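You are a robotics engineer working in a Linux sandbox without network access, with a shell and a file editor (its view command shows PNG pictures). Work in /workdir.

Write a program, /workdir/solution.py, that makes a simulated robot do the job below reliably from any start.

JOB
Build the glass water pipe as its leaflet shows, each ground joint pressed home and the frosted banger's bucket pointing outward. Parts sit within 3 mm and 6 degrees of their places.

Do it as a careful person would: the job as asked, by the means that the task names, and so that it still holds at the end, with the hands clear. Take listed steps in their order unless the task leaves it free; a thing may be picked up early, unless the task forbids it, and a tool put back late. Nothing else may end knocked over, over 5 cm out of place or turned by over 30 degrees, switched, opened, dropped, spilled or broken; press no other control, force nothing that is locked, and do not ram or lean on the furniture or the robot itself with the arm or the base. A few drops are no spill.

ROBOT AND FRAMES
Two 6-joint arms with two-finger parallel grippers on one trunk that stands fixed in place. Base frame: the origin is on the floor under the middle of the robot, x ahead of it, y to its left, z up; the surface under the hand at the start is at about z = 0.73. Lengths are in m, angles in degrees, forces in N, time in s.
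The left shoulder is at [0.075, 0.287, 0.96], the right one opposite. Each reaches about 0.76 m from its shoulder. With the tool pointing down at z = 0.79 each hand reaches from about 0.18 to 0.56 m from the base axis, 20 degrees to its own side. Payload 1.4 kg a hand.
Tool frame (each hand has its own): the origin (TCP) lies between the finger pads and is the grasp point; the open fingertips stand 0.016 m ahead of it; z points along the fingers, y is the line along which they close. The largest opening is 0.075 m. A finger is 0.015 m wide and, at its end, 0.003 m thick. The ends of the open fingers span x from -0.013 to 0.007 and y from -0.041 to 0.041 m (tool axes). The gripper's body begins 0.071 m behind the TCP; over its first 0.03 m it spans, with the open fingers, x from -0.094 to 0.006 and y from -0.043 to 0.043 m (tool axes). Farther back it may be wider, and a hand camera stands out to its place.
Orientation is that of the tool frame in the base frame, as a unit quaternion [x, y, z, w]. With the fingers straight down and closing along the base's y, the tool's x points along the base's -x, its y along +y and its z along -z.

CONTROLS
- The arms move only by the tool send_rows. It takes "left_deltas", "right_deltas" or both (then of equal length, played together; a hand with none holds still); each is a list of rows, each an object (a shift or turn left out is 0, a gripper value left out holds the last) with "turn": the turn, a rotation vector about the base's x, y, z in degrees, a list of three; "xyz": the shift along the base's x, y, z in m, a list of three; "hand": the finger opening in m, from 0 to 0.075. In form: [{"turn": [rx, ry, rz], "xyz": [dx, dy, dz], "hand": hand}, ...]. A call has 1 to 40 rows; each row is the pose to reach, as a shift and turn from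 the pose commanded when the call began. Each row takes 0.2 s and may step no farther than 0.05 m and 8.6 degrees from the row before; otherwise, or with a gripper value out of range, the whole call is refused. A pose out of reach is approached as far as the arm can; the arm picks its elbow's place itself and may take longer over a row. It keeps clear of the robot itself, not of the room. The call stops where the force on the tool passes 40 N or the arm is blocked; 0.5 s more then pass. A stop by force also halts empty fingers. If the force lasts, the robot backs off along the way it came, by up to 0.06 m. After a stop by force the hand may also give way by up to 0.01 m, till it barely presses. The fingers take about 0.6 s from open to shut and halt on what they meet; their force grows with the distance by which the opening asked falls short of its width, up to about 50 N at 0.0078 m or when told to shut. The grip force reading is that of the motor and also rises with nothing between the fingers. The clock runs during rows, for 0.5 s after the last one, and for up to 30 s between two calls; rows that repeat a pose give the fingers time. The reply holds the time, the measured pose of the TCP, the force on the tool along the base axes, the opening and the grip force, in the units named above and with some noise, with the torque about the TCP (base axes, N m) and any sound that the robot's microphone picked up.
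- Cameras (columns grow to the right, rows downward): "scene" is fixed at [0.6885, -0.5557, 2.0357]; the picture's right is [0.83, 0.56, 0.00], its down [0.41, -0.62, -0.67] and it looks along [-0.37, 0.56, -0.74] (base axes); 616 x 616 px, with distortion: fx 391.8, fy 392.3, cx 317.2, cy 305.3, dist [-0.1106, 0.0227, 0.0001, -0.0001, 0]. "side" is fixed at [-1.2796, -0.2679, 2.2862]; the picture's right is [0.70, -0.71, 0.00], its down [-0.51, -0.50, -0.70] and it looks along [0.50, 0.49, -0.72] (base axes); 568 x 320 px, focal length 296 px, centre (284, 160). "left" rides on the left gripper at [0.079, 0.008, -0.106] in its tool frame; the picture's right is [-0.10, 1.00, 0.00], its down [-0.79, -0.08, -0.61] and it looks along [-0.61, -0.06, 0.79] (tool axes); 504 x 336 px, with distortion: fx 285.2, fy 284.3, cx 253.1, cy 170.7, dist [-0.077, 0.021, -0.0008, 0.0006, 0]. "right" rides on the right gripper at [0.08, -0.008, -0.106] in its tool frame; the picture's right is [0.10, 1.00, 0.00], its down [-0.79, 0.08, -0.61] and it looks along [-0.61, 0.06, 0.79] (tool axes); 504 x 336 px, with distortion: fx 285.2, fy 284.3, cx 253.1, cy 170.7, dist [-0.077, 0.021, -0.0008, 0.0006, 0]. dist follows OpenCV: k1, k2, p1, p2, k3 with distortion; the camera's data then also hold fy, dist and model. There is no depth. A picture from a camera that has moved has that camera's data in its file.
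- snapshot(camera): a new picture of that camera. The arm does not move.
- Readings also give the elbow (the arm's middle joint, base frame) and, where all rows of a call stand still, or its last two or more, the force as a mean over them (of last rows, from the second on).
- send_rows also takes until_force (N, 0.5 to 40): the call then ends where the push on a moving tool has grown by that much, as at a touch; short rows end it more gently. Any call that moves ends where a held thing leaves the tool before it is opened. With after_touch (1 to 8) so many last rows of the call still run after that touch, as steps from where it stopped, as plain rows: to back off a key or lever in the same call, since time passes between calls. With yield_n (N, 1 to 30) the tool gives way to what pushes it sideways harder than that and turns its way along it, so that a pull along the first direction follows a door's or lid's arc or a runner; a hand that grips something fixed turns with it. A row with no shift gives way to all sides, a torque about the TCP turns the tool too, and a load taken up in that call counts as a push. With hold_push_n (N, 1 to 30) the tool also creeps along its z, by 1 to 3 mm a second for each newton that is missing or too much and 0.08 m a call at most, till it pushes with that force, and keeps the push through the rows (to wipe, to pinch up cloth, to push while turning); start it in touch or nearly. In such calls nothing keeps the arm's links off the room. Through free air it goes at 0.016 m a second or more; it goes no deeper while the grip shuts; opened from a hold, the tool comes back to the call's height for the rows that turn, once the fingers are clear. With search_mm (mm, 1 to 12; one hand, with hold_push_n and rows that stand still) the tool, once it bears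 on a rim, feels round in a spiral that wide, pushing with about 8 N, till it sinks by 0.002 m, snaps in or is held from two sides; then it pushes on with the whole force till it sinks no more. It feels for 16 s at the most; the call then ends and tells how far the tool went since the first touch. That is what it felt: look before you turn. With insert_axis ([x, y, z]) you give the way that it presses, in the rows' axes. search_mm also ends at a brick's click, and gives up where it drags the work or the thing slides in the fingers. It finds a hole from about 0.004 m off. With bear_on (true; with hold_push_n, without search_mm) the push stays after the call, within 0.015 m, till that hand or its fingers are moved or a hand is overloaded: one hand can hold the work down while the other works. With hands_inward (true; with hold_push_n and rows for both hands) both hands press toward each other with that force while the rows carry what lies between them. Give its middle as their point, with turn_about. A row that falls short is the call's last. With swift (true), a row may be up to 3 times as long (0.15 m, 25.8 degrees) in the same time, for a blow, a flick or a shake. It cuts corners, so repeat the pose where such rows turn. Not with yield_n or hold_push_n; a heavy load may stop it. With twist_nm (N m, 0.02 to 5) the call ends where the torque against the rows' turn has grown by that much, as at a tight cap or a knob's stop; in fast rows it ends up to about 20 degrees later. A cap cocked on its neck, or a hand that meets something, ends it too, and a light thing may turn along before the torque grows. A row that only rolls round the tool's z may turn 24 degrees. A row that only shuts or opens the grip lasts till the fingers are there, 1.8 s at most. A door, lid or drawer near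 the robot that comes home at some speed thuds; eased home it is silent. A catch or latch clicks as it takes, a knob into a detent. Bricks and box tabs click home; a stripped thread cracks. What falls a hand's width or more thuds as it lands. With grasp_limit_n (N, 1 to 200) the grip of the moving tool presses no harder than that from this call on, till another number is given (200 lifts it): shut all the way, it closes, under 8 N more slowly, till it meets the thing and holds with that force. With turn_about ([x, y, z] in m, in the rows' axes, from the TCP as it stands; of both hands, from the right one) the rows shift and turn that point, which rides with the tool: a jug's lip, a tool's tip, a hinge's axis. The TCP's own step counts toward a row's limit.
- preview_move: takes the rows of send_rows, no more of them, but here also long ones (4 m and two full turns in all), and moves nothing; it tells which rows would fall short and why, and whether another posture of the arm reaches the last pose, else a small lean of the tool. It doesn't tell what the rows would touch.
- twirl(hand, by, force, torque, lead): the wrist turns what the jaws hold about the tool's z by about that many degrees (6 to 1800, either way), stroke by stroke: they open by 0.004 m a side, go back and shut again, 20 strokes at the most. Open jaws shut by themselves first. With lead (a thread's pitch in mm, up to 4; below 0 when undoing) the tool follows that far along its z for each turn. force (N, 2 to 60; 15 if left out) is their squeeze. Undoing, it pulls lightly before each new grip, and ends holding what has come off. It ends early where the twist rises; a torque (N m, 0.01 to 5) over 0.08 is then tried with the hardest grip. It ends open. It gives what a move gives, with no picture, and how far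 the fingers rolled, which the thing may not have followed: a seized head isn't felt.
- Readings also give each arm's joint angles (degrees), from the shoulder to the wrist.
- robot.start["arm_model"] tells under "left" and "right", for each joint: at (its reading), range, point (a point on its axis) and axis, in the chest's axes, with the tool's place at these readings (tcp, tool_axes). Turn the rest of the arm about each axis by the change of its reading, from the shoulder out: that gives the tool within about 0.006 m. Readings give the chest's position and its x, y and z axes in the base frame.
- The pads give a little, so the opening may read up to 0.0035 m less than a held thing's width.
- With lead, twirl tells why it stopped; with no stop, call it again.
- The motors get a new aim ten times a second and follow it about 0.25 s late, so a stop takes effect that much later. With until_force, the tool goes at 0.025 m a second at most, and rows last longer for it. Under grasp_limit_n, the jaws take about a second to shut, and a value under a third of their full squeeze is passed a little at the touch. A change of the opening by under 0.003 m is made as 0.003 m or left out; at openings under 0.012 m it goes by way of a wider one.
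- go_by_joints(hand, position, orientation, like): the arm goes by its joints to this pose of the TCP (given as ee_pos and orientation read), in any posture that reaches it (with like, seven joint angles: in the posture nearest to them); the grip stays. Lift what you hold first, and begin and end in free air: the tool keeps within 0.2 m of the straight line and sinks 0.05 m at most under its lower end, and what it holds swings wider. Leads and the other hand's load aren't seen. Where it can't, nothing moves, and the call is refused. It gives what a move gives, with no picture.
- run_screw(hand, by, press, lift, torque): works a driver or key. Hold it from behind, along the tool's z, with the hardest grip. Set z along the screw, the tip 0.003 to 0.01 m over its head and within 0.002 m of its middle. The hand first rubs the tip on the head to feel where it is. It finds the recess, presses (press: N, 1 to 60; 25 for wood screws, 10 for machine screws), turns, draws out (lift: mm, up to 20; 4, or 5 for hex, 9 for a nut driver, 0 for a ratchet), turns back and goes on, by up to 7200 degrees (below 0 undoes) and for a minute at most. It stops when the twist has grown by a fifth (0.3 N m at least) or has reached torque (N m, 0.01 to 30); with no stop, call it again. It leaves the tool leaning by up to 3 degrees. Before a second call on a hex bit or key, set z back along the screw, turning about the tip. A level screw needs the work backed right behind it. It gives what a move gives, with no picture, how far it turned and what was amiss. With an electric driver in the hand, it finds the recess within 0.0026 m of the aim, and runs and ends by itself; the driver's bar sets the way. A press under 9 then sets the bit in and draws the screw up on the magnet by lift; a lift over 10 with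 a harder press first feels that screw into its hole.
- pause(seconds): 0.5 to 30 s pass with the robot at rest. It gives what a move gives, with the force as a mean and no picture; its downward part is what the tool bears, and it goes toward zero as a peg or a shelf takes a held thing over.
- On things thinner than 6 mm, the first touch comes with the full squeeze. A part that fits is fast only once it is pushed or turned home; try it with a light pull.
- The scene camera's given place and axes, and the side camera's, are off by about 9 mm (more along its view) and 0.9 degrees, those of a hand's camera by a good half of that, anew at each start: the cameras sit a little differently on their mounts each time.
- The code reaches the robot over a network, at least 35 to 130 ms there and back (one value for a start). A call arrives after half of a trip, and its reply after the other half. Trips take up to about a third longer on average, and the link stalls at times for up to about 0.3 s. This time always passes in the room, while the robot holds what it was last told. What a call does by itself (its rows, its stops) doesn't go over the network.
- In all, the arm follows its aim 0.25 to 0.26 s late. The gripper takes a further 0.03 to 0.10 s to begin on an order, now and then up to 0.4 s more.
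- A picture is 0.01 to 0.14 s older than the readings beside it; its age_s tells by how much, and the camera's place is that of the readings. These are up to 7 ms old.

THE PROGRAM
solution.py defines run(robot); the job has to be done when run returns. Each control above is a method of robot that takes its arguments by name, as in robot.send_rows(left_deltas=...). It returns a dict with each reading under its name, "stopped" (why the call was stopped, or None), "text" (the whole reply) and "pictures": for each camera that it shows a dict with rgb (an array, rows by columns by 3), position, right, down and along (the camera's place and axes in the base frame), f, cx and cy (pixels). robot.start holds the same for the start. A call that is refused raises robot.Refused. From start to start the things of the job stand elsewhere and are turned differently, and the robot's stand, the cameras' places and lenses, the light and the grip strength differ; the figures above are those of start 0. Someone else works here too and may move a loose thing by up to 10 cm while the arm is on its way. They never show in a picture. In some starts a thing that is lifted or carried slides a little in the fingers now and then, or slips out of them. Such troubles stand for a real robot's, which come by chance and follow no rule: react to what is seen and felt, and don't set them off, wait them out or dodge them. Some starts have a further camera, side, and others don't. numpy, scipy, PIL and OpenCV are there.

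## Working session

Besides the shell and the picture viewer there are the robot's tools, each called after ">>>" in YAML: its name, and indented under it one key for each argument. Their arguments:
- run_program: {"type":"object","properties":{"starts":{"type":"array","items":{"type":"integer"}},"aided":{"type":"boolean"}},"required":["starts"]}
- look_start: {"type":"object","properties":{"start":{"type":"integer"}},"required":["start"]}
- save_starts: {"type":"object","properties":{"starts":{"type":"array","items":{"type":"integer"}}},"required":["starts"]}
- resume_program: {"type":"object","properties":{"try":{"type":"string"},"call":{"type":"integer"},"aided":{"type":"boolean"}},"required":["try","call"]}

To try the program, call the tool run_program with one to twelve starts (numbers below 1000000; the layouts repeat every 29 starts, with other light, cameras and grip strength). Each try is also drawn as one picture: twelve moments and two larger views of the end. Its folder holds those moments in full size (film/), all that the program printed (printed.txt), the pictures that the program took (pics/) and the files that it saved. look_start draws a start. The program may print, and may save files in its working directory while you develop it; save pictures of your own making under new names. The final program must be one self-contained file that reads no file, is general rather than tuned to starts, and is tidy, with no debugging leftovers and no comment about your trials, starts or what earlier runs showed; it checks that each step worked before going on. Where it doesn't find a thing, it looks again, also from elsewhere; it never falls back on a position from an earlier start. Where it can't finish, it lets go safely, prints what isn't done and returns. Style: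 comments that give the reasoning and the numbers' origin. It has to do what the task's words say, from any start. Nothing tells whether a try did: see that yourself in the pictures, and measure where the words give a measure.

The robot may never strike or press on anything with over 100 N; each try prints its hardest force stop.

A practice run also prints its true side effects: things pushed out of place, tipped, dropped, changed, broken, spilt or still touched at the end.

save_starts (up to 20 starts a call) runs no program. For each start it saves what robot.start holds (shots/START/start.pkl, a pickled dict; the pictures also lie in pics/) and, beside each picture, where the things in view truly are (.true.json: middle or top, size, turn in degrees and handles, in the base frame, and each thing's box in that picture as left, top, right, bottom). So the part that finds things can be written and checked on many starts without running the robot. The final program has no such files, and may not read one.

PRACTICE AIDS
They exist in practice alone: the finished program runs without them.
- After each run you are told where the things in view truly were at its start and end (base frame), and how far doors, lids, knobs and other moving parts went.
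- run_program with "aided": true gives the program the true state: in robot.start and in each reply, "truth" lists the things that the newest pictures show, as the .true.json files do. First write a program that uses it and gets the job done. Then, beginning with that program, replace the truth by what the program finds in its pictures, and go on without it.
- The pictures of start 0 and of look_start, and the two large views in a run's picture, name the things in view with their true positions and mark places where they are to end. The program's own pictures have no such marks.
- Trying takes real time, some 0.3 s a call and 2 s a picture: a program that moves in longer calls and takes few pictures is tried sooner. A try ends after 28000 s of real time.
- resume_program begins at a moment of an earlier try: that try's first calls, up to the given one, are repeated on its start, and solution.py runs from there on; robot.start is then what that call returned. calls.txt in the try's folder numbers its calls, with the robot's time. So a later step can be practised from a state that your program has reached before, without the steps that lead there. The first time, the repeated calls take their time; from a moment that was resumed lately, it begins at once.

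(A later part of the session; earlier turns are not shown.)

View /tmp/a.png

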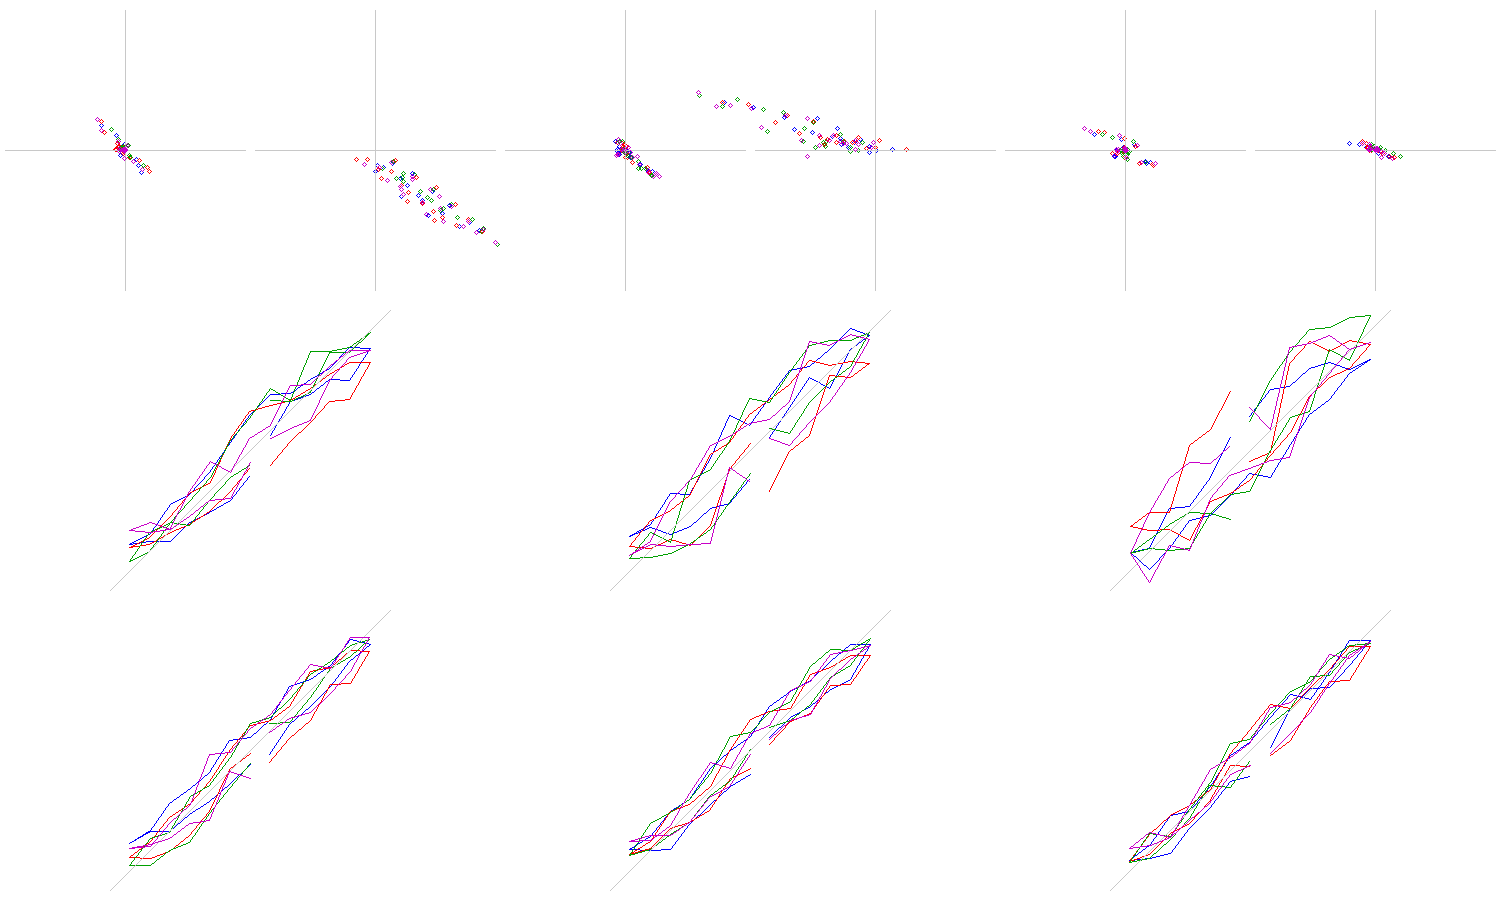

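```bash
cd /workdir; cat > /tmp/t.py <<'EOF'
from devload import *
np.set_printoptions(precision=2,suppress=True,linewidth=180)
def P(r,n): return frame(r[n+'_ee_pos'],Rotation.from_quat(r[n+'_orientation']).as_matrix())
rows=[]
for p in sorted(glob.glob('runs/011_*/rec.pkl')):
  R=load(p)
  for n,s in(('left',1),('right',-1)):
    for e in R['rec']:
        if e['call']!='send_rows' or e['r']['stopped'] or n+'_deltas' not in e['args']:continue
        r=e['r'];a=e['aim'][n];d=e['args'][n+'_deltas'][-1];a=frame(a[:3,3]+d['xyz'],turn(np.array(d['turn'])*DEG)@a[:3,:3])
        q=joints_for(s,P(r,n));qc=joints_for(s,a);T,pts,ax=forward(s,q)
        if e['tag'].startswith('push'):
            F=np.array(r[n+'_contact_force']);M=np.array(r[n+'_torque']);tip=carry(T,(.004,0,.014))
            if F[2]>4 and d['xyz'][2]<0:
                rows.append(np.r_[(qc-q)/DEG,np.cross(ax,T[:3,3]-pts)@F+ax@M,np.cross(ax,tip-pts)@F])
                if 'start2/' in p and s==1: print(e['tag'],F,r[n+'_mean force'],M,rows[-1][:6],rows[-1][6:12],np.array(r[n+'_joint angles'])[[0,1,3,4,5,6]]-q/DEG)
O=np.array(rows)
for o in (6,12):
  for j in range(6):
    d,t=O[:,j],O[:,o+j];A=np.c_[t,np.sign(t)];c=np.linalg.lstsq(A,d,rcond=None)[0];print(j+1,'K %.1f fr %.2f res %.2f'%(-1/c[0]/DEG,c[1],(d-A@c).std()))
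EOF
python3 /tmp/t.py
```

```text
push10_0 [-0.2  0.8  4.9] [-1.16, 0.86, 5.86] [0.01 0.01 0.04] [-0.26  0.86  0.12 -0.72 -0.08 -0.16] [-0.21 -1.07 -0.44  0.13  0.12  0.01] [-0.08 -0.    0.03 -0.07 -0.08  0.04]
push10_0 [-1.8  1.  11.2] [-2.44, 0.93, 10.57] [0.   0.09 0.01] [-0.18  1.9   0.23 -1.86 -0.08 -0.19] [-0.07 -2.2  -0.54  0.56  0.01  0.01] [ 0.    0.01  0.01 -0.06 -0.08  0.01]
push10_0 [-3.7  1.4 17.7] [-3.67, 1.53, 18.15] [0.06 0.09 0.03] [-0.21  2.88  0.27 -2.88 -0.09 -0.23] [ 0.01 -3.34 -0.53  1.04  0.    0.03] [-0.03 -0.04 -0.05  0.05  0.01 -0.03]
push10_0 [-3.9  2.5 23.8] [-3.7, 1.34, 22.99] [0.07 0.11 0.03] [-0.15  3.7   0.75 -4.53 -0.01 -0.2 ] [-0.24 -4.68 -1.05  1.24  0.16 -0.01] [ 0.03 -0.06 -0.05  0.13  0.09  0.  ]
push10_0 [-4.9  1.1 29.7] [-4.73, 1.56, 29.94] [0.12 0.15 0.  ] [-0.1   4.72  1.06 -6.08  0.05 -0.15] [ 0.23 -5.97 -1.61  1.42 -0.1   0.03] [ 0.08  0.09  0.   -0.01  0.15  0.05]
push10_0 [-5.7  1.6 33.4] [-5.07, 1.73, 33.14] [0.14 0.13 0.01] [-0.22  5.24  1.37 -7.51 -0.09 -0.26] [ 0.18 -6.63 -1.57  1.72 -0.04  0.03] [-0.04 -0.06 -0.01 -0.04  0.01 -0.06]
push30_0 [-2.7  0.5  9.1] [-2.99, 0.97, 9.45] [0.03 0.11 0.  ] [-0.05  0.01 -0.34  0.89 -0.41  0.21] [ 0.13 -1.79 -0.34 -0.07 -0.07  0.02] [ 0.03  0.02 -0.01 -0.   -0.01  0.01]
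push30_0 [-6.9  2.8 20.6] [-7.25, 2.44, 20.9] [ 0.07  0.2  -0.01] [-0.    1.34 -0.39 -0.28 -0.43  0.15] [-0.07 -3.82 -0.18  0.09  0.06 -0.03] [-0.02  0.06 -0.05  0.12 -0.03 -0.05]
push30_0 [-12.    3.7  30.7] [-11.62, 4.1, 30.67] [ 0.11  0.25 -0.01] [ 0.04  2.68 -0.29 -1.71 -0.41  0.19] [ 0.19 -5.42  0.38  0.42 -0.06  0.  ] [ 0.02  0.09 -0.03  0.06 -0.01 -0.01]
push35_-45 [-2.2  1.4  5. ] [-1.39, 0.67, 6.15] [ 0.02  0.02 -0.02] [-0.11  0.11 -0.26  0.09 -0.54 -0.17] [-0.14 -0.79  0.28  0.26 -0.1   0.05] [ 0.05  0.01  0.07 -0.19  0.03  0.07]
push35_-45 [-3.6  2.  12.6] [-3.77, 3.05, 12.57] [ 0.05  0.06 -0.01] [-0.23  1.29 -0.24 -1.05 -0.49 -0.42] [-0.17 -2.44 -0.28  0.15 -0.39  0.11] [ 0.03  0.02 -0.   -0.07 -0.02 -0.08]
push35_-45 [-6.1  5.5 20.2] [-6.51, 5.7, 20.47] [ 0.07  0.07 -0.08] [ 0.59  2.18 -0.17 -2.11  1.01 -0.24] [-0.8  -3.77 -0.1   0.38 -0.38  0.1 ] [ 0.04  0.01 -0.   -0.08  0.18  0.11]
push35_-45 [-8.   8.2 28.8] [-8.84, 8.36, 28.58] [ 0.09  0.09 -0.06] [ 0.67  3.39 -0.19 -3.1   1.08 -0.76] [-1.36 -5.53 -0.43  0.37 -0.45  0.15] [-0.08  0.02 -0.06  0.07 -0.14 -0.12]
push35_-45 [-9.4  9.4 35.1] [-10.32, 10.83, 34.59] [ 0.11  0.1  -0.03] [ 0.84  4.21 -0.36 -4.01  1.27 -1.26] [-1.56 -6.75 -0.57  0.39 -0.63  0.22] [-0.    0.02 -0.03  0.09 -0.06 -0.12]
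push45_45 [-4.4 -0.2  8. ] [-3.24, -0.5, 7.68] [-0.05  0.06  0.  ] [-0.05  0.42 -0.23 -0.28  0.5   0.03] [ 0.5  -1.33  0.34  0.13  0.16 -0.05] [ 0.04  0.04 -0.14  0.26 -0.02  0.06]
push45_45 [-7.3 -0.6 15.6] [-8.54, -1.2, 16.59] [-0.05  0.1  -0.01] [-0.44  1.62 -0.29 -1.35 -0.17  0.18] [ 0.92 -2.81  0.15  0.01  0.43 -0.11] [-0.06  0.06  0.1  -0.33 -0.09 -0.19]
push45_45 [-13.4  -2.6  23.2] [-13.3, -2.26, 24.29] [ 0.    0.15 -0.05] [-1.19  2.4  -0.49 -1.69 -1.51  0.66] [ 2.12 -3.92  0.79  0.25  0.37 -0.22] [ 0.09  0.06 -0.07  0.09  0.07  0.09]
1 K 89.8 fr 0.11 res 0.17
2 K 71.1 fr 0.54 res 0.70
3 K 80.6 fr 0.18 res 0.24
4 K 14.4 fr -0.44 res 0.95
5 K 21.4 fr 0.36 res 0.39
6 K 20.3 fr -0.01 res 0.24
1 K 88.9 fr 0.11 res 0.17
2 K 73.0 fr 0.53 res 0.72
3 K 84.1 fr 0.18 res 0.26
4 K 12.7 fr -0.00 res 1.19
5 K 26.7 fr 0.35 res 0.40
6 K 16.2 fr 0.07 res 0.23
```

```bash
cd /workdir; cat > /tmp/t.py <<'EOF'
from devload import *
np.set_printoptions(precision=2,suppress=True,linewidth=180)
def P(r,n): return frame(r[n+'_ee_pos'],Rotation.from_quat(r[n+'_orientation']).as_matrix())
for p in sorted(glob.glob('runs/011_*/rec.pkl')):
  R=load(p)
  for n,s in(('left',1),('right',-1)):
    S={}
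    for e in R['rec']:
        if e['call']!='send_rows' or e['r']['stopped'] or n+'_deltas' not in e['args']:continue
        r=e['r'];a=e['aim'][n];d=e['args'][n+'_deltas'][-1];a=frame(a[:3,3]+d['xyz'],turn(np.array(d['turn'])*DEG)@a[:3,:3])
        q=joints_for(s,P(r,n));qc=joints_for(s,a);T,pts,ax=forward(s,q)
        if e['tag'].startswith('push'):
            F=np.array(r[n+'_mean force']);M=np.array(r[n+'_torque'])
            if F[2]>4 and d['xyz'][2]<0: S.setdefault(e['tag'],[]).append(np.r_[(qc-q),np.cross(ax,T[:3,3]-pts)@F+ax@M])
    O=np.concatenate([np.array(v)-np.mean(v,0) for v in S.values()])
    print(n,'K',-(O[:,6:]*O[:,:6]).sum(0)/(O[:,:6]**2).sum(0),'K2',-(O[:,6:]**2).sum(0)/(O[:,6:]*O[:,:6]).sum(0))
EOF
python3 /tmp/t.py
```

```text
left K [74.27 75.17 78.17  9.76  7.78 10.94] K2 [89.52 75.69 96.42 10.31  8.94 13.77]
right K [73.75 75.23 62.22  9.14 12.26 17.28] K2 [87.86 76.06 87.1  10.6  14.35 29.85]
left K [71.8  74.1  79.8  11.39  8.74 13.73] K2 [94.87 75.02 98.6  12.08 14.93 16.06]
right K [71.26 76.29 77.91 10.12  9.51 14.22] K2 [ 77.85  77.18 105.22  11.35  10.94  35.31]
```

```bash
cd /workdir; cat > devtruth.py <<'EOF'
# ---- truth as a measurement (development only)
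def hull_points(b):
    if not hasattr(b,'_pts'):
        out=[]
        for s in b.solids:
            if isinstance(s,Block): out.append(carry(s.pose,s.corners))
            else:
                a=np.arange(48)*np.pi/24;out.append(carry(s.pose,np.concatenate([np.c_[r*np.cos(a),r*np.sin(a),z+0*a] for z,r in zip(s.z,s.r)])))
        b._pts=np.concatenate(out)
    return b._pts
TRUE_NAME={'base':'pipe base','left rack':'first bamboo rack','right rack':'second bamboo rack','first diffuser':'honeycomb diffuser','second diffuser':'honeycomb diffuser'}
def truth_of(b,truth):
    ts=[t for t in truth or [] if t['name']==TRUE_NAME.get(b.name,b.name)]
    if ts and 'diffuser' in b.name:
        t=min(ts,key=lambda t:np.linalg.norm(t['centre']-b.pose[:3,3]));return t if np.linalg.norm(t['centre']-b.pose[:3,3])<.07 else None
    return ts[0] if ts else None
def box_of(b,pose,t):
    R=turn(UP*t['yaw']*DEG);P=carry(pose,hull_points(b))@R;lo,hi=P.min(0),P.max(0)
    return np.r_[(R@(lo+hi)/2)[:2],lo[2],hi[2]]
def truth_misfit(b,t,pose):
    m=np.r_[t['centre'][:2],t['foot_top_z']]-box_of(b,pose,t)
    if b.name in('base','left rack','right rack','frosted banger'): m=np.r_[m,wrapped((t['yaw']+90)*DEG-heading(pose[:3,0]))*.06]
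    return m
def truth_update(w,bodies,truth,sigma=.45*MM,gate=None):
    for b in bodies:
        t=truth_of(b,truth) if b.known else None
        if t is None: continue
        pose=b.pose;m=truth_misfit(b,t,pose)
        J=np.array([(truth_misfit(b,t,pose@nudge(-e))-truth_misfit(b,t,pose@nudge(e)))/(2*e.max()) for e in np.diag([1e-3]*3+[.02]*3)]).T
        Hm=J@np.linalg.inv(adjoint(pose))@b.sensitivity(w.size)
        S=Hm@w.covariance@Hm.T+np.eye(len(m))*sigma**2;K=w.covariance@Hm.T@np.linalg.inv(S);d=K@m
        w.covariance=w.covariance-K@S@K.T
        for n in w.nodes: n.restore(n.save(),d[n.states])
EOF
cat > e8.py <<'EOF'
SEATS={"first diffuser":("base",(0,0,57),28),"reclaim catcher":("base",(0,-80,55),21),"long downstem":("base",(0,80,20),56),
 "frosted banger":("reclaim catcher",(0,0,46),21),"blue chamber":("base",(0,0,64),21),"small ash catcher":("long downstem",(0,0,60),21),
 "banger liner":("frosted banger",(0,-46,30),25),"second diffuser":("blue chamber",(0,0,53),28),"short downstem":("small ash catcher",(0,0,39),40),
 "bubble cap":("banger liner",(0,0,29),8),"green chamber":("blue chamber",(0,0,60),21),"round bowl":("short downstem",(0,0,44),21),
 "straight mouthpiece":("green chamber",(0,0,60),21),"bowl lid":("round bowl",(0,0,41),8)}
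GRIP={"long downstem":(77,11.7),"small ash catcher":(75,12.5),"short downstem":(61,11.7),"round bowl":(46,16),"bowl lid":(31,6.7),"first diffuser":(49,6),"second diffuser":(49,6),"blue chamber":(75,18.5),"green chamber":(75,18.5),"straight mouthpiece":(66,15.5),"reclaim catcher":(63,11),"frosted banger":(46,15),"banger liner":(44,15),"bubble cap":(43,6)}
STIFF=np.array([80,80,80,10,10,10.])
import functools
SPH=functools.lru_cache(None)(hand_spheres)
def clear(w,side,pose,op,ignore):
    p,r,tip=SPH(side,round(op,3));P=carry(pose,p);d=P[:,2]-TABLE_Z+np.where(tip,.012,0)
    for b in w.known_bodies():
        if b not in ignore: d=np.minimum(d,clearance_from(b.solids,b.pose,P)+np.where(tip&(p[:,2]>-.015),.012 if 'rack' in b.name or b.name==w.under else 0,0))
    return (d-r).min()
def seat(w,n):
    p,o,d=SEATS[n];P=w.bodies[p].pose;return frame(carry(P,np.array(o)*MM),w.base.pose[:3,:3])
def plan(w,n):
    b=w.bodies[n];s=SLOTS[n][0];c=np.array([0,-.046 if 'frosted' in n else 0,GRIP[n][0]*MM]);op=2*GRIP[n][1]*MM+.02
    goal=seat(w,n);best=(-9,);w.under=SEATS[n][0]
    for pitch in range(5,61,5):
        def scores(P,lift):
            out=[];p=carry(P,c)
            for yaw in np.arange(-100,101,10)*DEG+heading(P[:3,0]):
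                G=frame(p,tool_axes(yaw,pitch*DEG));m=min(reach_margin(s,G),reach_margin(s,shifted(G,(0,0,lift))))/DEG
                out.append((-1 if m<3 else min(m/10,1,clear(w,s,G,op,[b])/.012)-.002*abs(yaw-heading(p-(.06,.3*s,0)))/DEG,yaw))
            return np.array(out)
        A,B=scores(b.pose,.06),scores(goal,SEATS[n][2]*MM+.025)
        if 'frosted' in n: i=j=np.minimum(A[:,0],B[:,0]).argmax()
        else: i,j=A[:,0].argmax(),B[:,0].argmax()
        sc=min(A[i,0],B[j,0])-abs(pitch-12)*.01
        if sc>best[0]: best=(sc,pitch*DEG,A[i,1],B[j,1])
    print('=====',n,'plan',np.round(best[0],2),np.round(np.array(best[1:])/DEG));return best[1:]+(c,op)
def tell(H,b,msg=''):
    t=truth_of(b,H.robot.last_truth);base=truth_of(H.world.base,H.robot.last_truth)
    if t: print('   truth',msg,t['centre'],'tilt',t['tilt'],'yaw',t['yaw'],t['foot_top_z'],'true-est',np.round(truth_misfit(b,t,b.pose)*1e3,1),'est tilt %.1f'%(np.arccos(b.pose[2,2])/DEG),base and (base['centre'][:2],base['yaw'],base['tilt']))
    else: print('   truth',msg,'unseen')
    return t
def look(H,a,v=None,reaches=(14,8,4,3),more=()):
    w=H.world;v=v or H.picture(a);fix=[w.base,*w.racks.values()]
    for b in fix:
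        t=truth_of(b,H.robot.last_truth)
        if t: m=abs(truth_misfit(b,t,b.pose)[[0,1,4]]).max();w.loosen(b,np.array([1,1,0,0,0,15])*(m if m>1.3*MM else .05*MM))
    truth_update(w,fix,H.robot.last_truth,1.5*MM)
    w.fit([(v,fix)],reaches)
    if more:
        truth_update(w,more,H.robot.last_truth,.7*MM);w.fit([(v,list(more))],(5,3))
    return v
def push(H,a,aim0,point,F,rows=4,F0=0,still=3):
    q=joints_for(a.side,aim0);_,pts,ax=forward(a.side,a.q);tau=np.cross(ax,point-pts)@(-UP)
    give=1/STIFF+np.array([0,0,0,.7,.7,0])*DEG
    fs=list(np.linspace(F0,F,rows+1)[1:])+[F]*still
    return H.play({a:[forward(a.side,q+tau*f*give)[0] for f in fs]})
def main(robot):
    w,H=setup(robot);fails=0
    for n in SEATS:
        robot.tag=n;s=SLOTS[n][0];a=w.arms[s];b=w.bodies[n]
        pitch,y1,y2,c,op=plan(w,n)
        G=lambda:frame(carry(b.pose,c),tool_axes(y1,pitch))
        H.move(a,shifted(G(),(0,0,.11)),opening=op);H.move(a,shifted(G(),(0,0,.045)),stride=.02);look(H,a);H.settle(a,shifted(G(),(0,0,.04)))
        H.move(a,G(),stride=.012);look(H,a);H.settle(a,G())
        r=H.grip(a,0,grasp_limit_n=45);look(H,a);print('  grip',a.opening,r[a.name+'_finger_force'],brief(r),np.round((inverse(a.pose)@b.pose@frame(c))[:3,3]*1e3,1))
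        loc=inverse(a.pose)@b.pose;w.put(b,a,loc,[1*MM]*3+[1.5*DEG]*2+[2*DEG if 'frosted' in n else 0])
        r=H.move(a,shifted(a.pose,(0,0,.05)),stride=.012);look(H,a,more=[b]);tell(H,b,'lifted')
        depth=SEATS[n][2]*MM
        def T(h,off=(0,0,0)):
            g=seat(w,n);ax=g[:3,:3] if 'frosted' in n else turn(UP*(y2-y1))@w.racks[s].pose[:3,:3]
            return frame(g[:3,3]+(0,0,h)+off,ax)@inverse(b.local)
        top=T(depth+.025);mid=shifted(a.pose,(0,0,max(top[2,3],.90)-a.pose[2,3]))
        if reach_margin(s,mid)<3*DEG: mid=shifted(mid,(-.06,0,0))
        H.move(a,mid);H.move(a,shifted(top,(0,0,mid[2,3]-top[2,3])));H.move(a,top,stride=.02);look(H,a,more=[b]);H.settle(a,T(depth+.012));look(H,a,more=[b])
        def rep(r,msg): print('  ',msg,'t=%.1f'%r['clock'],brief(r)[:150],'F',np.round(r.get(a.name+'_mean force',H.force(a)),1),'left',np.round((b.pose-seat(w,n))[:3,3]*1e3,1),'tilt %.1f'%(np.arccos(b.pose[2,2])/DEG));return r.get(a.name+'_mean force',H.force(a))[2]
        def down(h):
            goal=shifted(H.aim[a],(0,0,h-(b.pose-seat(w,n))[2,3]));k=int(max(2,apart(goal,H.aim[a])[0]/.004))
            return rep(H.play({a:[blend(H.aim[a],goal,min(1,(i+1)/k)) for i in range(k+3)]}),'down to %.0f'%(h*1e3))
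        ok=False
        for off in [(0,0),(1.5,0),(-1.5,0),(0,1.5),(0,-1.5)]:
            off=np.r_[off,0]*MM
            H.move(a,T(depth+.004,off),stride=.01);H.settle(a,T(depth+.004,off),.5*MM);look(H,a,more=[b]);tell(H,b,'at rim');rep(H.reply,'before')
            if down(depth-.006)<3.5 and (b.pose-seat(w,n))[2,3]<depth-.002: ok=True;break
            look(H,a);tell(H,b,'on rim')
        if not ok:
            print('FAILED');return
        if depth>.03: down(.015)
        down(.003);down(-.002);look(H,a);tell(H,b,'touch')
        aim0=a.read;point=b.pose[:3,3];F0=0
        aim0=H.aim[a]
        for F in (4,8,12,16,20,25) if depth>.01 and 'diff' not in n and 'liner' not in n else (4,8,12):
            r=push(H,a,aim0,point,F,2,F0);F0=F;rep(r,'push %d'%F)
            if r['stopped']: break
            if F in(12,25): look(H,a,reaches=(3,)) if 0 else H.picture(a);tell(H,b,'pushed')
        rep(push(H,a,aim0,point,0,4,F0),'eased')
        r=H.grip(a,op);rep(r,'opened');p,o,d=SEATS[n]
        w.put(b,w.bodies[p],inverse(w.bodies[p].pose)@seat(w,n),[.3*MM,.3*MM,2*MM,0,0,3*DEG if 'frosted' in n else 0])
        H.move(a,shifted(a.pose,(0,0,.035 if 'mouth' not in n else .055)),stride=.012);look(H,a);t=tell(H,b,'released');truth_update(w,[b],robot.last_truth)
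        if t is None or t['tilt']>8: print('FAILED');return
        H.move(a,shifted(a.pose,(-.03,.02*s,.03)));H.move(a,frame((.33,.27*s,max(1.0,a.pose[2,3])),tool_axes(0,.5)))
EOF
./mk.sh devtruth.py devsetup.py e8.py
```

```text
(no output)
```

>>> run_program:
  starts: [17,3]
  aided: true

```text
start 17: the program ran to its end; ended at 612 s after 611 calls; force stops 0; side effects: none; picture: runs/012_start17/film.png
truly, at the start (base frame, m): honeycomb diffuser middle [0.314, 0.262, 0.757], turned -87.0 degrees; honeycomb diffuser middle [0.352, -0.302, 0.757], turned -85.0 degrees; banger liner middle [0.34, -0.166, 0.752], turned -85.0 degrees; bubble cap middle [0.346, -0.234, 0.771], turned -85.0 degrees; bowl lid middle [0.31, 0.33, 0.764], turned -87.0 degrees; long downstem middle [0.437, 0.269, 0.774], turned -87.0 degrees; reclaim catcher middle [0.464, -0.156, 0.771], turned -85.0 degrees; blue chamber middle [0.475, -0.291, 0.778], turned -85.0 degrees; small ash catcher middle [0.433, 0.337, 0.777], turned -87.0 degrees; frosted banger middle [0.404, -0.186, 0.765], turned -85.0 degrees; short downstem middle [0.375, 0.266, 0.766], turned -87.0 degrees; green chamber middle [0.43, 0.405, 0.778], turned -87.0 degrees; round bowl middle [0.372, 0.333, 0.762], turned -87.0 degrees; straight mouthpiece middle [0.47, -0.223, 0.787], turned -85.0 degrees; pipe base middle [0.398, 0.02, 0.772], turned -90.0 degrees; second bamboo rack middle [0.408, -0.229, 0.744], turned -85.0 degrees
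truly, at the end (base frame, m): banger liner middle [0.369, -0.117, 0.881], turned 30.0 degrees; bubble cap middle [0.37, -0.117, 0.911], turned -69.0 degrees; bowl lid middle [0.436, 0.074, 0.95], turned -118.0 degrees; reclaim catcher middle [0.384, -0.076, 0.821], turned -110.0 degrees; blue chamber middle [0.41, -0.001, 0.835], turned -9.0 degrees; small ash catcher middle [0.437, 0.075, 0.852], turned -119.0 degrees; frosted banger middle [0.376, -0.099, 0.861], turned -109.0 degrees; short downstem middle [0.437, 0.075, 0.884], turned -109.0 degrees; green chamber middle [0.41, -0.001, 0.895], turned -139.0 degrees; round bowl middle [0.437, 0.075, 0.92], turned -127.0 degrees; straight mouthpiece middle [0.41, -0.001, 0.964], turned -60.0 degrees; first bamboo rack middle [0.371, 0.334, 0.744], turned -87.0 degrees; second bamboo rack middle [0.408, -0.228, 0.744], turned -85.0 degrees; pipe base middle [0.41, -0.001, 0.772], turned -109.0 degrees
uch [0.411, 0.0, 0.965] tilt 0 yaw -60.0 [0.916, 1.015] true-est [ 0.9  0.3  0.1 -0.1] est tilt 0.3 ([0.41, -0.001], -109.0, 0)
   push 4 t=553.7  F [3.1 2.7 7.4] left [-0.7 -0.5  0.8] tilt 0.4
   push 8 t=555.3  F [-0.4 -0.6  6.1] left [-1.2 -0.7 -0.2] tilt 0.2
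   push 12 t=556.9  F [-1.  -0.8  9.3] left [-2.3 -0.6 -1. ] tilt 0.6
   truth pushed [0.41, 0.0, 0.965] tilt 0 yaw -60.0 [0.915, 1.015] true-est [1.6 0.2 1.6 2.3] est tilt 0.5 ([0.41, -0.001], -109.0, 0)
   push 16 t=558.5 heard: snap F [ 1.   0.8 14.7] left [-2.5 -1.8 -2.6] tilt 0.8
   push 20 t=560.0  F [ 0.   0.1 17.2] left [-3.3 -3.1 -3.5] tilt 1.3
   push 25 t=561.6  F [ 0.5  0.3 22.4] left [-4.8 -4.5 -6.1] tilt 1.7
   truth pushed [0.41, 0.0, 0.964] tilt 0 yaw -60.0 [0.914, 1.014] true-est [3.2 3.1 6.3 6.4] est tilt 1.7 ([0.41, -0.001], -109.0, 0)
   eased t=563.6  F [-1.4 -1.5 -2.2] left [-1.5 -0.2  0.8] tilt 0.5
   opened t=564.8  F [ 1.2  1.  -0.4] left [-0.1  1.1  1.5] tilt 0.3
   truth released [0.41, -0.001, 0.964] tilt 0 yaw -60.0 [0.915, 1.014] true-est [-0.3  0.   1.   1. ] est tilt 0.0 ([0.41, -0.001], -109.0, 0)
===== bowl lid plan 0.96 [ 15.   3. -29.]
  grip 0.0114 44.0  [0.8 0.2 0.1]
   truth lifted [0.309, 0.331, 0.815] tilt 0 yaw -87.0 [0.801, 0.828] true-est [-0.6 -0.2  0.  -0. ] est tilt 0.2 None
   truth at rim [0.437, 0.072, 0.966] tilt 1 yaw -119.0 [0.953, 0.98] true-est [-1.1 -0.9  0.2  0.1] est tilt 0.4 ([0.41, -0.001], -109.0, 0)
   before t=594.0  F [-5.6  2.6 -2.7] left [ 1.5 -1.9 15.9] tilt 0.4
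   down to 2 t=595.9  F [ 2.3 -1.4  1.8] left [-0.5 -1.5  0.2] tilt 0.3
   down to 3 t=597.5  F [-1.7  0.7 -1.7] left [-0.5 -1.2  0.5] tilt 0.3
   down to -2 t=599.0  F [ 1.9 -1.2  1.4] left [-0.2 -1.5  0.3] tilt 0.2
   truth touch [0.436, 0.073, 0.95] tilt 0 yaw -119.0 [0.937, 0.964] true-est [-1.3 -0.7 -0.1 -0.1] est tilt 0.3 ([0.41, -0.001], -109.0, 0)
   push 4 t=600.7  F [ 1.5 -0.3  3.8] left [-0.6 -0.7 -0.5] tilt 0.5
   push 8 t=602.2  F [-0.5  0.3  6.3] left [-0.7 -0.2 -0.9] tilt 0.2
   push 12 t=603.8  F [ 1.4 -0.9 11.2] left [-0.9 -0.2 -1.4] tilt 0.3
   truth pushed [0.436, 0.073, 0.95] tilt 0 yaw -119.0 [0.937, 0.964] true-est [-0.3 -1.5  1.5  1.3] est tilt 0.4 ([0.41, -0.001], -109.0, 0)
   eased t=605.8  F [-0.6  0.2 -1.1] left [ 0.4 -0.8  1.1] tilt 0.1
   opened t=607.0  F [-0.5  0.4 -0.5] left [ 0.7 -1.5  2.5] tilt 0.2
   truth released [0.436, 0.074, 0.95] tilt 0 yaw -118.0 [0.937, 0.964] true-est [-0.6 -0.8  0.   0. ] est tilt 0.0 ([0.41, -0.001], -109.0, 0)

start 3: the program ran to its end; ended at 338 s after 312 calls; force stops 0; side effects: none; picture: runs/012_start3/film.png
truly, at the start (base frame, m): honeycomb diffuser middle [0.377, 0.239, 0.757], turned -77.0 degrees; honeycomb diffuser middle [0.384, -0.273, 0.757], turned -97.0 degrees; banger liner middle [0.399, -0.138, 0.752], turned -97.0 degrees; bubble cap middle [0.391, -0.206, 0.771], turned -97.0 degrees; bowl lid middle [0.361, 0.305, 0.764], turned -77.0 degrees; long downstem middle [0.497, 0.268, 0.774], turned -77.0 degrees; reclaim catcher middle [0.523, -0.153, 0.771], turned -97.0 degrees; small ash catcher middle [0.482, 0.334, 0.777], turned -77.0 degrees; frosted banger middle [0.458, -0.17, 0.765], turned -97.0 degrees; short downstem middle [0.437,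 0.253, 0.766], turned -77.0 degrees; green chamber middle [0.466, 0.4, 0.778], turned -77.0 degrees; round bowl middle [0.421, 0.32, 0.762], turned -77.0 degrees; straight mouthpiece middle [0.515, -0.22, 0.787], turned -97.0 degrees; first bamboo rack middle [0.421, 0.32, 0.744], turned -77.0 degrees; pipe base middle [0.448, 0.07, 0.772], turned -90.0 degrees; second bamboo rack middle [0.453, -0.213, 0.744], turned -97.0 degrees
truly, at the end (base frame, m): bowl lid middle [0.361, 0.305, 0.764], turned -77.0 degrees; long downstem middle [0.483, 0.128, 0.793], turned -107.0 degrees; reclaim catcher middle [0.435, -0.024, 0.821], turned -107.0 degrees; blue chamber middle [0.459, 0.052, 0.835], turned -107.0 degrees; small ash catcher middle [0.483, 0.128, 0.852], turned -97.0 degrees; frosted banger middle [0.427, -0.048, 0.861], turned -108.0 degrees; short downstem middle [0.437, 0.253, 0.766], turned -77.0 degrees; green chamber middle [0.466, 0.4, 0.778], turned -77.0 degrees; round bowl middle [0.421, 0.32, 0.762], turned -77.0 degrees; straight mouthpiece middle [0.514, -0.22, 0.787], turned -98.0 degrees; pipe base middle [0.459, 0.052, 0.772], turned -108.0 degrees; second bamboo rack middle [0.453, -0.213, 0.744], turned -97.0 degrees; first bamboo rack middle [0.421, 0.32, 0.744], turned -77.0 degrees; pipe leaflet middle [0.73, 0.153, 0.863], turned -80.0 degrees
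.2 ([0.459, 0.052], -108.0, 0)
   before t=272.5  F [ 1.  -1.1  0.3] left [ 0.4  0.3 25.7] tilt 0.2
   down to 15 t=274.4  F [ 2.9 -1.5  0.3] left [-1.   1.5 17.4] tilt 0.3
   down to 3 t=276.2  F [ 2.6 -0.9  0.4] left [0.3 0.6 3. ] tilt 0.1
   down to -2 t=277.8  F [ 2.  -1.5  1.7] left [0.4 0.6 1.9] tilt 0.4
   truth touch [0.482, 0.129, 0.853] tilt 1 yaw -97.0 [0.813, 0.893] true-est [-0.7  0.2 -0.8  0.1] est tilt 0.3 ([0.459, 0.052], -108.0, 0)
   push 4 t=279.6  F [-0.3  0.   4.5] left [-0.6 -0.7  0.6] tilt 0.3
   push 8 t=281.3  F [ 1.6 -0.8  8.7] left [-0.8 -1.1 -0.4] tilt 0.3
   push 12 t=282.9 heard: snap F [ 2.5 -0.9 11.8] left [-1.1 -1.6 -1.8] tilt 0.7
   truth pushed [0.482, 0.128, 0.852] tilt 2 yaw -97.0 [0.812, 0.892] true-est [0.1 0.6 2.  2.8] est tilt 0.6 ([0.459, 0.052], -108.0, 0)
   push 16 t=284.7  F [ 0.6  0.1 14.8] left [-1.3 -1.9 -2.6] tilt 0.6
   push 20 t=286.3  F [-0.4  0.1 17.6] left [-1.7 -2.  -3.2] tilt 0.5
   push 25 t=287.9  F [-0.3  0.3 22.8] left [-2.2 -2.2 -4.5] tilt 0.7
   truth pushed [0.482, 0.128, 0.852] tilt 1 yaw -97.0 [0.812, 0.892] true-est [0.9 1.3 4.6 5.4] est tilt 0.8 ([0.459, 0.052], -108.0, 0)
   eased t=290.1  F [-3.5  1.1 -1.5] left [0.3 0.1 0.2] tilt 0.6
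   opened t=291.4  F [-1.8  0.5 -0.5] left [0.4 0.1 0.3] tilt 0.6
   truth released [0.483, 0.128, 0.852] tilt 0 yaw -97.0 [0.812, 0.891] true-est [ 0.2 -0.4  0.   0. ] est tilt 0.0 ([0.459, 0.052], -108.0, 0)
===== banger liner plan 0.84 [ 10. -17.  33.]
  grip 0.0285 42.5  [-0.8 -0.4 -1.4]
   truth lifted [0.4, -0.139, 0.752] tilt 0 yaw -67.0 [0.734, 0.771] true-est [ 1.3  0.3 -7.8 -9. ] est tilt 2.6 ([0.459, 0.052], -108.0, 0)
   truth at rim unseen
   before t=322.2  F [0.8 0.1 0.8] left [ 0. -0. 29.] tilt 0.0
   down to 19 t=324.0  F [2.5 1.6 1.2] left [-2.  -0.6 20.5] tilt 0.3
   down to 3 t=326.1  F [2.4 1.2 0.9] left [-0.6  0.8  2.3] tilt 0.2
   down to -2 t=327.7  F [1.3 1.  0.8] left [-0.8  0.3 -1.7] tilt 0.2
   truth touch unseen
   push 4 t=329.5  F [0.2 0.2 0.7] left [-5.9 -2.9 -7.4] tilt 1.5
   push 8 t=331.1  F [-0.5 -0.4 -0.2] left [-13.   -6.6 -20.6] tilt 3.9
   push 12 t=332.8  F [-0.2 -0.1  0.6] left [-18.   -9.2 -29.5] tilt 5.4
   truth pushed [0.4, -0.139, 0.752] tilt 0 yaw -67.0 [0.734, 0.771] true-est [  -5.9  -62.4  -98.7 -100.9] est tilt 5.2 ([0.459, 0.052], -108.0, 0)
   eased t=334.9  F [-0.5 -0.8 -0.9] left [ 0.3  0.7 -1.6] tilt 0.3
   opened t=336.2  F [2.9 1.6 0.6] left [ 0.3  0.9 -0.8] tilt 0.2
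   truth released unseen
FAILED
```

```bash
cd /workdir; grep -E "=====|snap|released|on rim|lifted|heard|stopped|reach|grip" runs/012_start17/printed.txt | cut -c1-175 | sed 's/truth //; s/est tilt.*(\[/([/'
```

```text
===== first diffuser plan 0.98 [ 10.  -7. -40.]
  grip 0.0118 42.1  [-0.6 -0.2 -2. ]
   lifted [0.313, 0.262, 0.805] tilt 1 yaw -87.0 [0.781, 0.829] true-est [-0.4  0.2 -0.3  0.4] est tilt 0.8 None
   on rim [0.398, 0.018, 0.837] tilt 1 yaw -120.0 [0.813, 0.861] true-est [-1.4 -0.4 -0.7  0.1] ([0.398, 0.02], -90.0, 0)
   released [0.399, 0.02, 0.81] tilt 0 yaw -120.0 [0.787, 0.834] true-est [ 1.   0.1  0.  -0. ] ([0.398, 0.02], -90.0, 0)
===== reclaim catcher plan 0.93 [10. 45. 40.]
  grip 0.0213 42.4  [-1.3  0.  -1.7]
   lifted [0.462, -0.157, 0.817] tilt 1 yaw -85.0 [0.783, 0.85] true-est [-0.  -0.1  0.1 -0.2] ([0.398, 0.02], -90.0, 0)
   push 12 t=76.8 heard: snap F [ 0.6  0.6 13.9] left [-0.  -1.1 -0.1] tilt 0.4
   released [0.398, -0.06, 0.821] tilt 0 yaw -90.0 [0.787, 0.854] true-est [-0.1  0.   2.   2. ] ([0.398, 0.02], -90.0, 0)
===== long downstem plan 0.98 [ 10.  -7. -30.]
  grip 0.0224 43.0  [ 1.1 -0.1 -0.1]
   lifted [0.435, 0.269, 0.821] tilt 1 yaw -87.0 [0.78, 0.861] true-est [-0.5 -0.1 -0.1 -0.1] est tilt 0.1 None
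   push 8 t=120.4 heard: snap F [-0.7  0.3 10.6] left [-0.6  0.5  2.2] tilt 0.1
   released [0.398, 0.1, 0.793] tilt 0 yaw -109.0 [0.752, 0.833] true-est [-0.3 -0.   2.   2. ] ([0.398, 0.02], -90.0, 0)
===== frosted banger plan 0.87 [ 15. -15. -20.]
  grip 0.0251 42.7  [-2.5  0.3 -0.2]
   lifted [0.393, -0.185, 0.811] tilt 1 yaw -104.0 [0.783, 0.839] true-est [ 1.3 -0.2  0.3 -0.4 -1.7] ([0.398, 0.02], -90.0, 0)
   push 12 t=167.2 heard: snap F [ 0.1  1.3 13.7] left [-1.4 -0.5 -3.1] tilt 0.1
   push 25 t=171.6 stopped in row 3 (right hand): the held thing left the tool; the commanded pose is now the measured one F [-0.1 -0.2 -0.4] left [ -9.5 -35.5 -54.9] tilt 9.7
   released [0.376, -0.099, 0.861] tilt 0 yaw -109.0 [0.833, 0.888] true-est [ 0.2  1.2  0.   0.  -0.2] ([0.41, -0.001], -109.0, 0)
===== blue chamber plan 0.91 [ 10. -35.  41.]
  grip 0.0372 42.6  [-0.3  1.   0.6]
   lifted [0.467, -0.292, 0.821] tilt 2 yaw -85.0 [0.78, 0.862] true-est [-0.3  0.6 -0.3 -0.1] est tilt 1.5 None
   push 16 t=213.2 heard: snap F [ 0.   0.1 15.4] left [-1.3 -0.8 -2.5] tilt 0.3
   released [0.41, -0.001, 0.835] tilt 0 yaw -9.0 [0.794, 0.875] true-est [ 0.1 -0.2  0.   0. ] ([0.41, -0.001], -109.0, 0)
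===== small ash catcher plan 0.98 [ 10.   3. -29.]
  grip 0.0258 42.7  [-1.4 -0.4 -1.6]
   lifted [0.434, 0.338, 0.825] tilt 1 yaw -87.0 [0.785, 0.865] true-est [-0.   0.4 -0.3  0.5] est tilt 0.6 None
   push 12 t=255.7 heard: snap F [-3.   1.6 11.7] left [-0.9  0.8 -0.9] tilt 0.3
   released [0.436, 0.075, 0.852] tilt 0 yaw -119.0 [0.812, 0.891] true-est [-0.4  0.3  0.   0. ] ([0.41, -0.001], -109.0, 0)
===== banger liner plan 0.71 [  5. -84.  31.]
  grip 0.0289 42.9  [-0.5 -0.2 -0.7]
   lifted [0.333, -0.168, 0.797] tilt 1 yaw -84.0 [0.778, 0.816] true-est [ 0.3  0.5 -0.4  0.2] ([0.41, -0.001], -109.0, 0)
   released [0.37, -0.118, 0.881] tilt 0 yaw 31.0 [0.862, 0.899] true-est [ 1.3  1.4 -1.  -1. ] ([0.41, -0.001], -109.0, 0)
===== second diffuser plan 0.96 [15. -5. 41.]
  grip 0.0118 41.7  [ 0.5 -0.5 -0.4]
   lifted [0.346, -0.303, 0.802] tilt 1 yaw -85.0 [0.779, 0.826] true-est [-0.   0.2  0.3 -0.3] est tilt 1.8 None
   released [0.411, -0.001, 0.871] tilt 0 yaw -39.0 [0.847, 0.894] true-est [ 0.8 -0.2 -0.  -0. ] ([0.41, -0.001], -109.0, 0)
===== short downstem plan 0.97 [ 15.  -7. -29.]
  grip 0.0224 42.6  [-1.8 -0.4 -1.5]
   lifted [0.377, 0.266, 0.815] tilt 0 yaw -86.0 [0.782, 0.847] true-est [ 0.  -0.2  0.  -0.1] est tilt 0.4 None
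   push 16 t=385.0 heard: snap F [-1.8  0.9 16.6] left [-0.5  1.3 -0.9] tilt 0.4
   released [0.436, 0.075, 0.884] tilt 0 yaw -109.0 [0.852, 0.917] true-est [-0.3  0.   1.   1. ] ([0.41, -0.001], -109.0, 0)
===== bubble cap plan 0.98 [10. 15. 31.]
  grip 0.0106 39.0  [ 0.2 -0.8 -0.4]
   lifted [0.341, -0.235, 0.816] tilt 1 yaw -85.0 [0.796, 0.836] true-est [-0.3  0.9  0.1 -0.1] ([0.41, -0.001], -109.0, 0)
   released [0.371, -0.117, 0.911] tilt 0 yaw -69.0 [0.891, 0.931] true-est [ 1.6  1.7 -0.  -0. ] ([0.41, -0.001], -109.0, 0)
===== green chamber plan 0.96 [ 15.  13. -39.]
  grip 0.0369 41.1  [-1.4  0.2 -1.2]
   lifted [0.429, 0.405, 0.824] tilt 1 yaw -87.0 [0.784, 0.865] true-est [ 0.1  0.2 -0.1 -0.4] est tilt 0.5 None
   push 12 t=468.2 heard: snap F [-0.3  0.8 10.4] left [-1.3  1.1  0. ] tilt 0.5
   released [0.41, -0.001, 0.895] tilt 0 yaw -139.0 [0.854, 0.935] true-est [-0.4 -0.4  0.   0. ] ([0.41, -0.001], -109.0, 0)
===== round bowl plan 0.96 [ 15.   3. -29.]
  grip 0.0312 40.7  [ 0.2  0.5 -0.4]
   lifted [0.372, 0.335, 0.811] tilt 1 yaw -87.0 [0.786, 0.836] true-est [-0.1  0.4 -0.3  0.5] est tilt 0.3 None
   push 16 t=513.3 heard: snap F [-1.5  0.6 14. ] left [-0.5  1.8 -2.2] tilt 0.4
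   released [0.437, 0.075, 0.92] tilt 0 yaw -127.0 [0.896, 0.945] true-est [ 0.8 -0.1  0.   0. ] ([0.41, -0.001], -109.0, 0)
===== straight mouthpiece plan 0.86 [25. 15. 41.]
  grip 0.0357 43.0  [ 0.5 -0.5 -1. ]
   lifted [0.461, -0.226, 0.829] tilt 2 yaw -86.0 [0.778, 0.879] true-est [-0.5 -0.3 -1.2 -0. ] ([0.41, -0.001], -109.0, 0)
   push 16 t=558.5 heard: snap F [ 1.   0.8 14.7] left [-2.5 -1.8 -2.6] tilt 0.8
   released [0.41, -0.001, 0.964] tilt 0 yaw -60.0 [0.915, 1.014] true-est [-0.3  0.   1.   1. ] ([0.41, -0.001], -109.0, 0)
===== bowl lid plan 0.96 [ 15.   3. -29.]
  grip 0.0114 44.0  [0.8 0.2 0.1]
   lifted [0.309, 0.331, 0.815] tilt 0 yaw -87.0 [0.801, 0.828] true-est [-0.6 -0.2  0.  -0. ] est tilt 0.2 None
   released [0.436, 0.074, 0.95] tilt 0 yaw -118.0 [0.937, 0.964] true-est [-0.6 -0.8  0.   0. ] ([0.41, -0.001], -109.0, 0)
```

View /workdir/runs/012_start17/film.png

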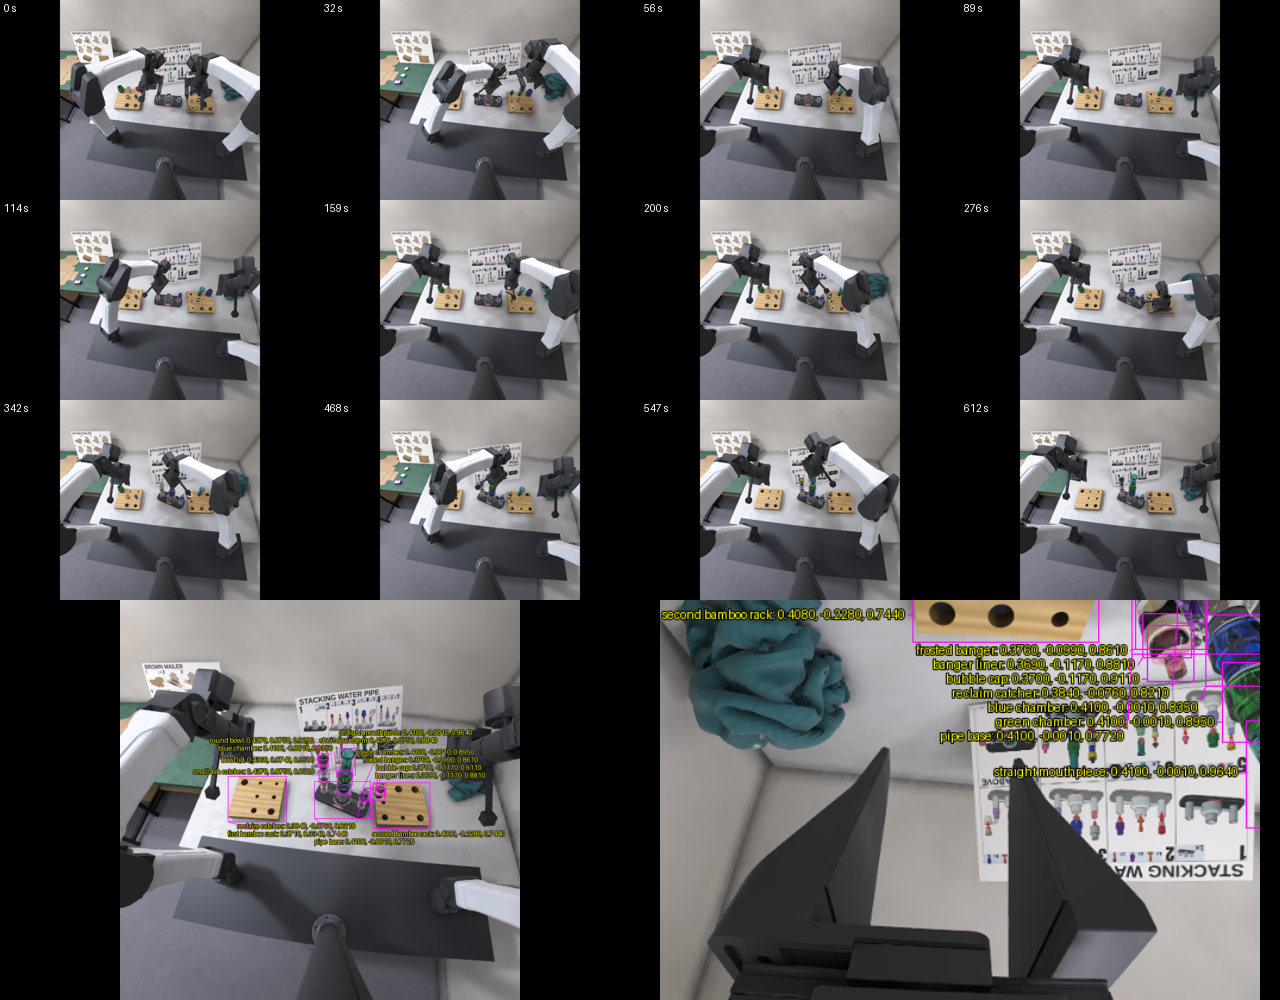

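```bash
cd /workdir; python3 - <<'EOF'
s=open('src/40_kit.py').read()
s=s.replace("[(11, 14), (76, 14)]","[(11, 13.3), (78, 13.3)]")
open('src/40_kit.py','w').write(s)
EOF
cat > /tmp/t.py <<'EOF'
from devload import *
R=load('runs/012_start3/rec.pkl');w=World()
E=[e for e in R['rec'] if e['tag']=='banger liner']
ims=[]
for e in E[:16]:
    r=e['r'];t=[(t['centre'],t['tilt'],t['yaw']) for t in r.get('truth') or [] if t['name']=='banger liner']
    print(e['call'],r['clock'],r['right_ee_pos'],r['right_opening'],r['right_contact_force'],r['stopped'],t if e['call']=='snapshot' else '')
    if e['call']=='snapshot' and len(ims)<4:
        v=replay(R,e,w);ims.append(overlay(w,v,[w.racks[-1]],1.5))
mont(ims,2)
EOF
python3 /tmp/t.py
```

```text
send_rows 298.4 [0.398, -0.1401, 0.8892] 0.0495 [-1.6, -0.6, -0.3] None 
send_rows 300.1 [0.3979, -0.1367, 0.828] 0.0495 [0.2, -0.2, 0.6] None Traceback (most recent call last):
  File "/tmp/t.py", line 7, in <module>
    print(e['call'],r['clock'],r['right_ee_pos'],r['right_opening'],r['right_contact_force'],r['stopped'],t if e['call']=='snapshot' else '')
                    ~^^^^^^^^^
KeyError: 'clock'
```

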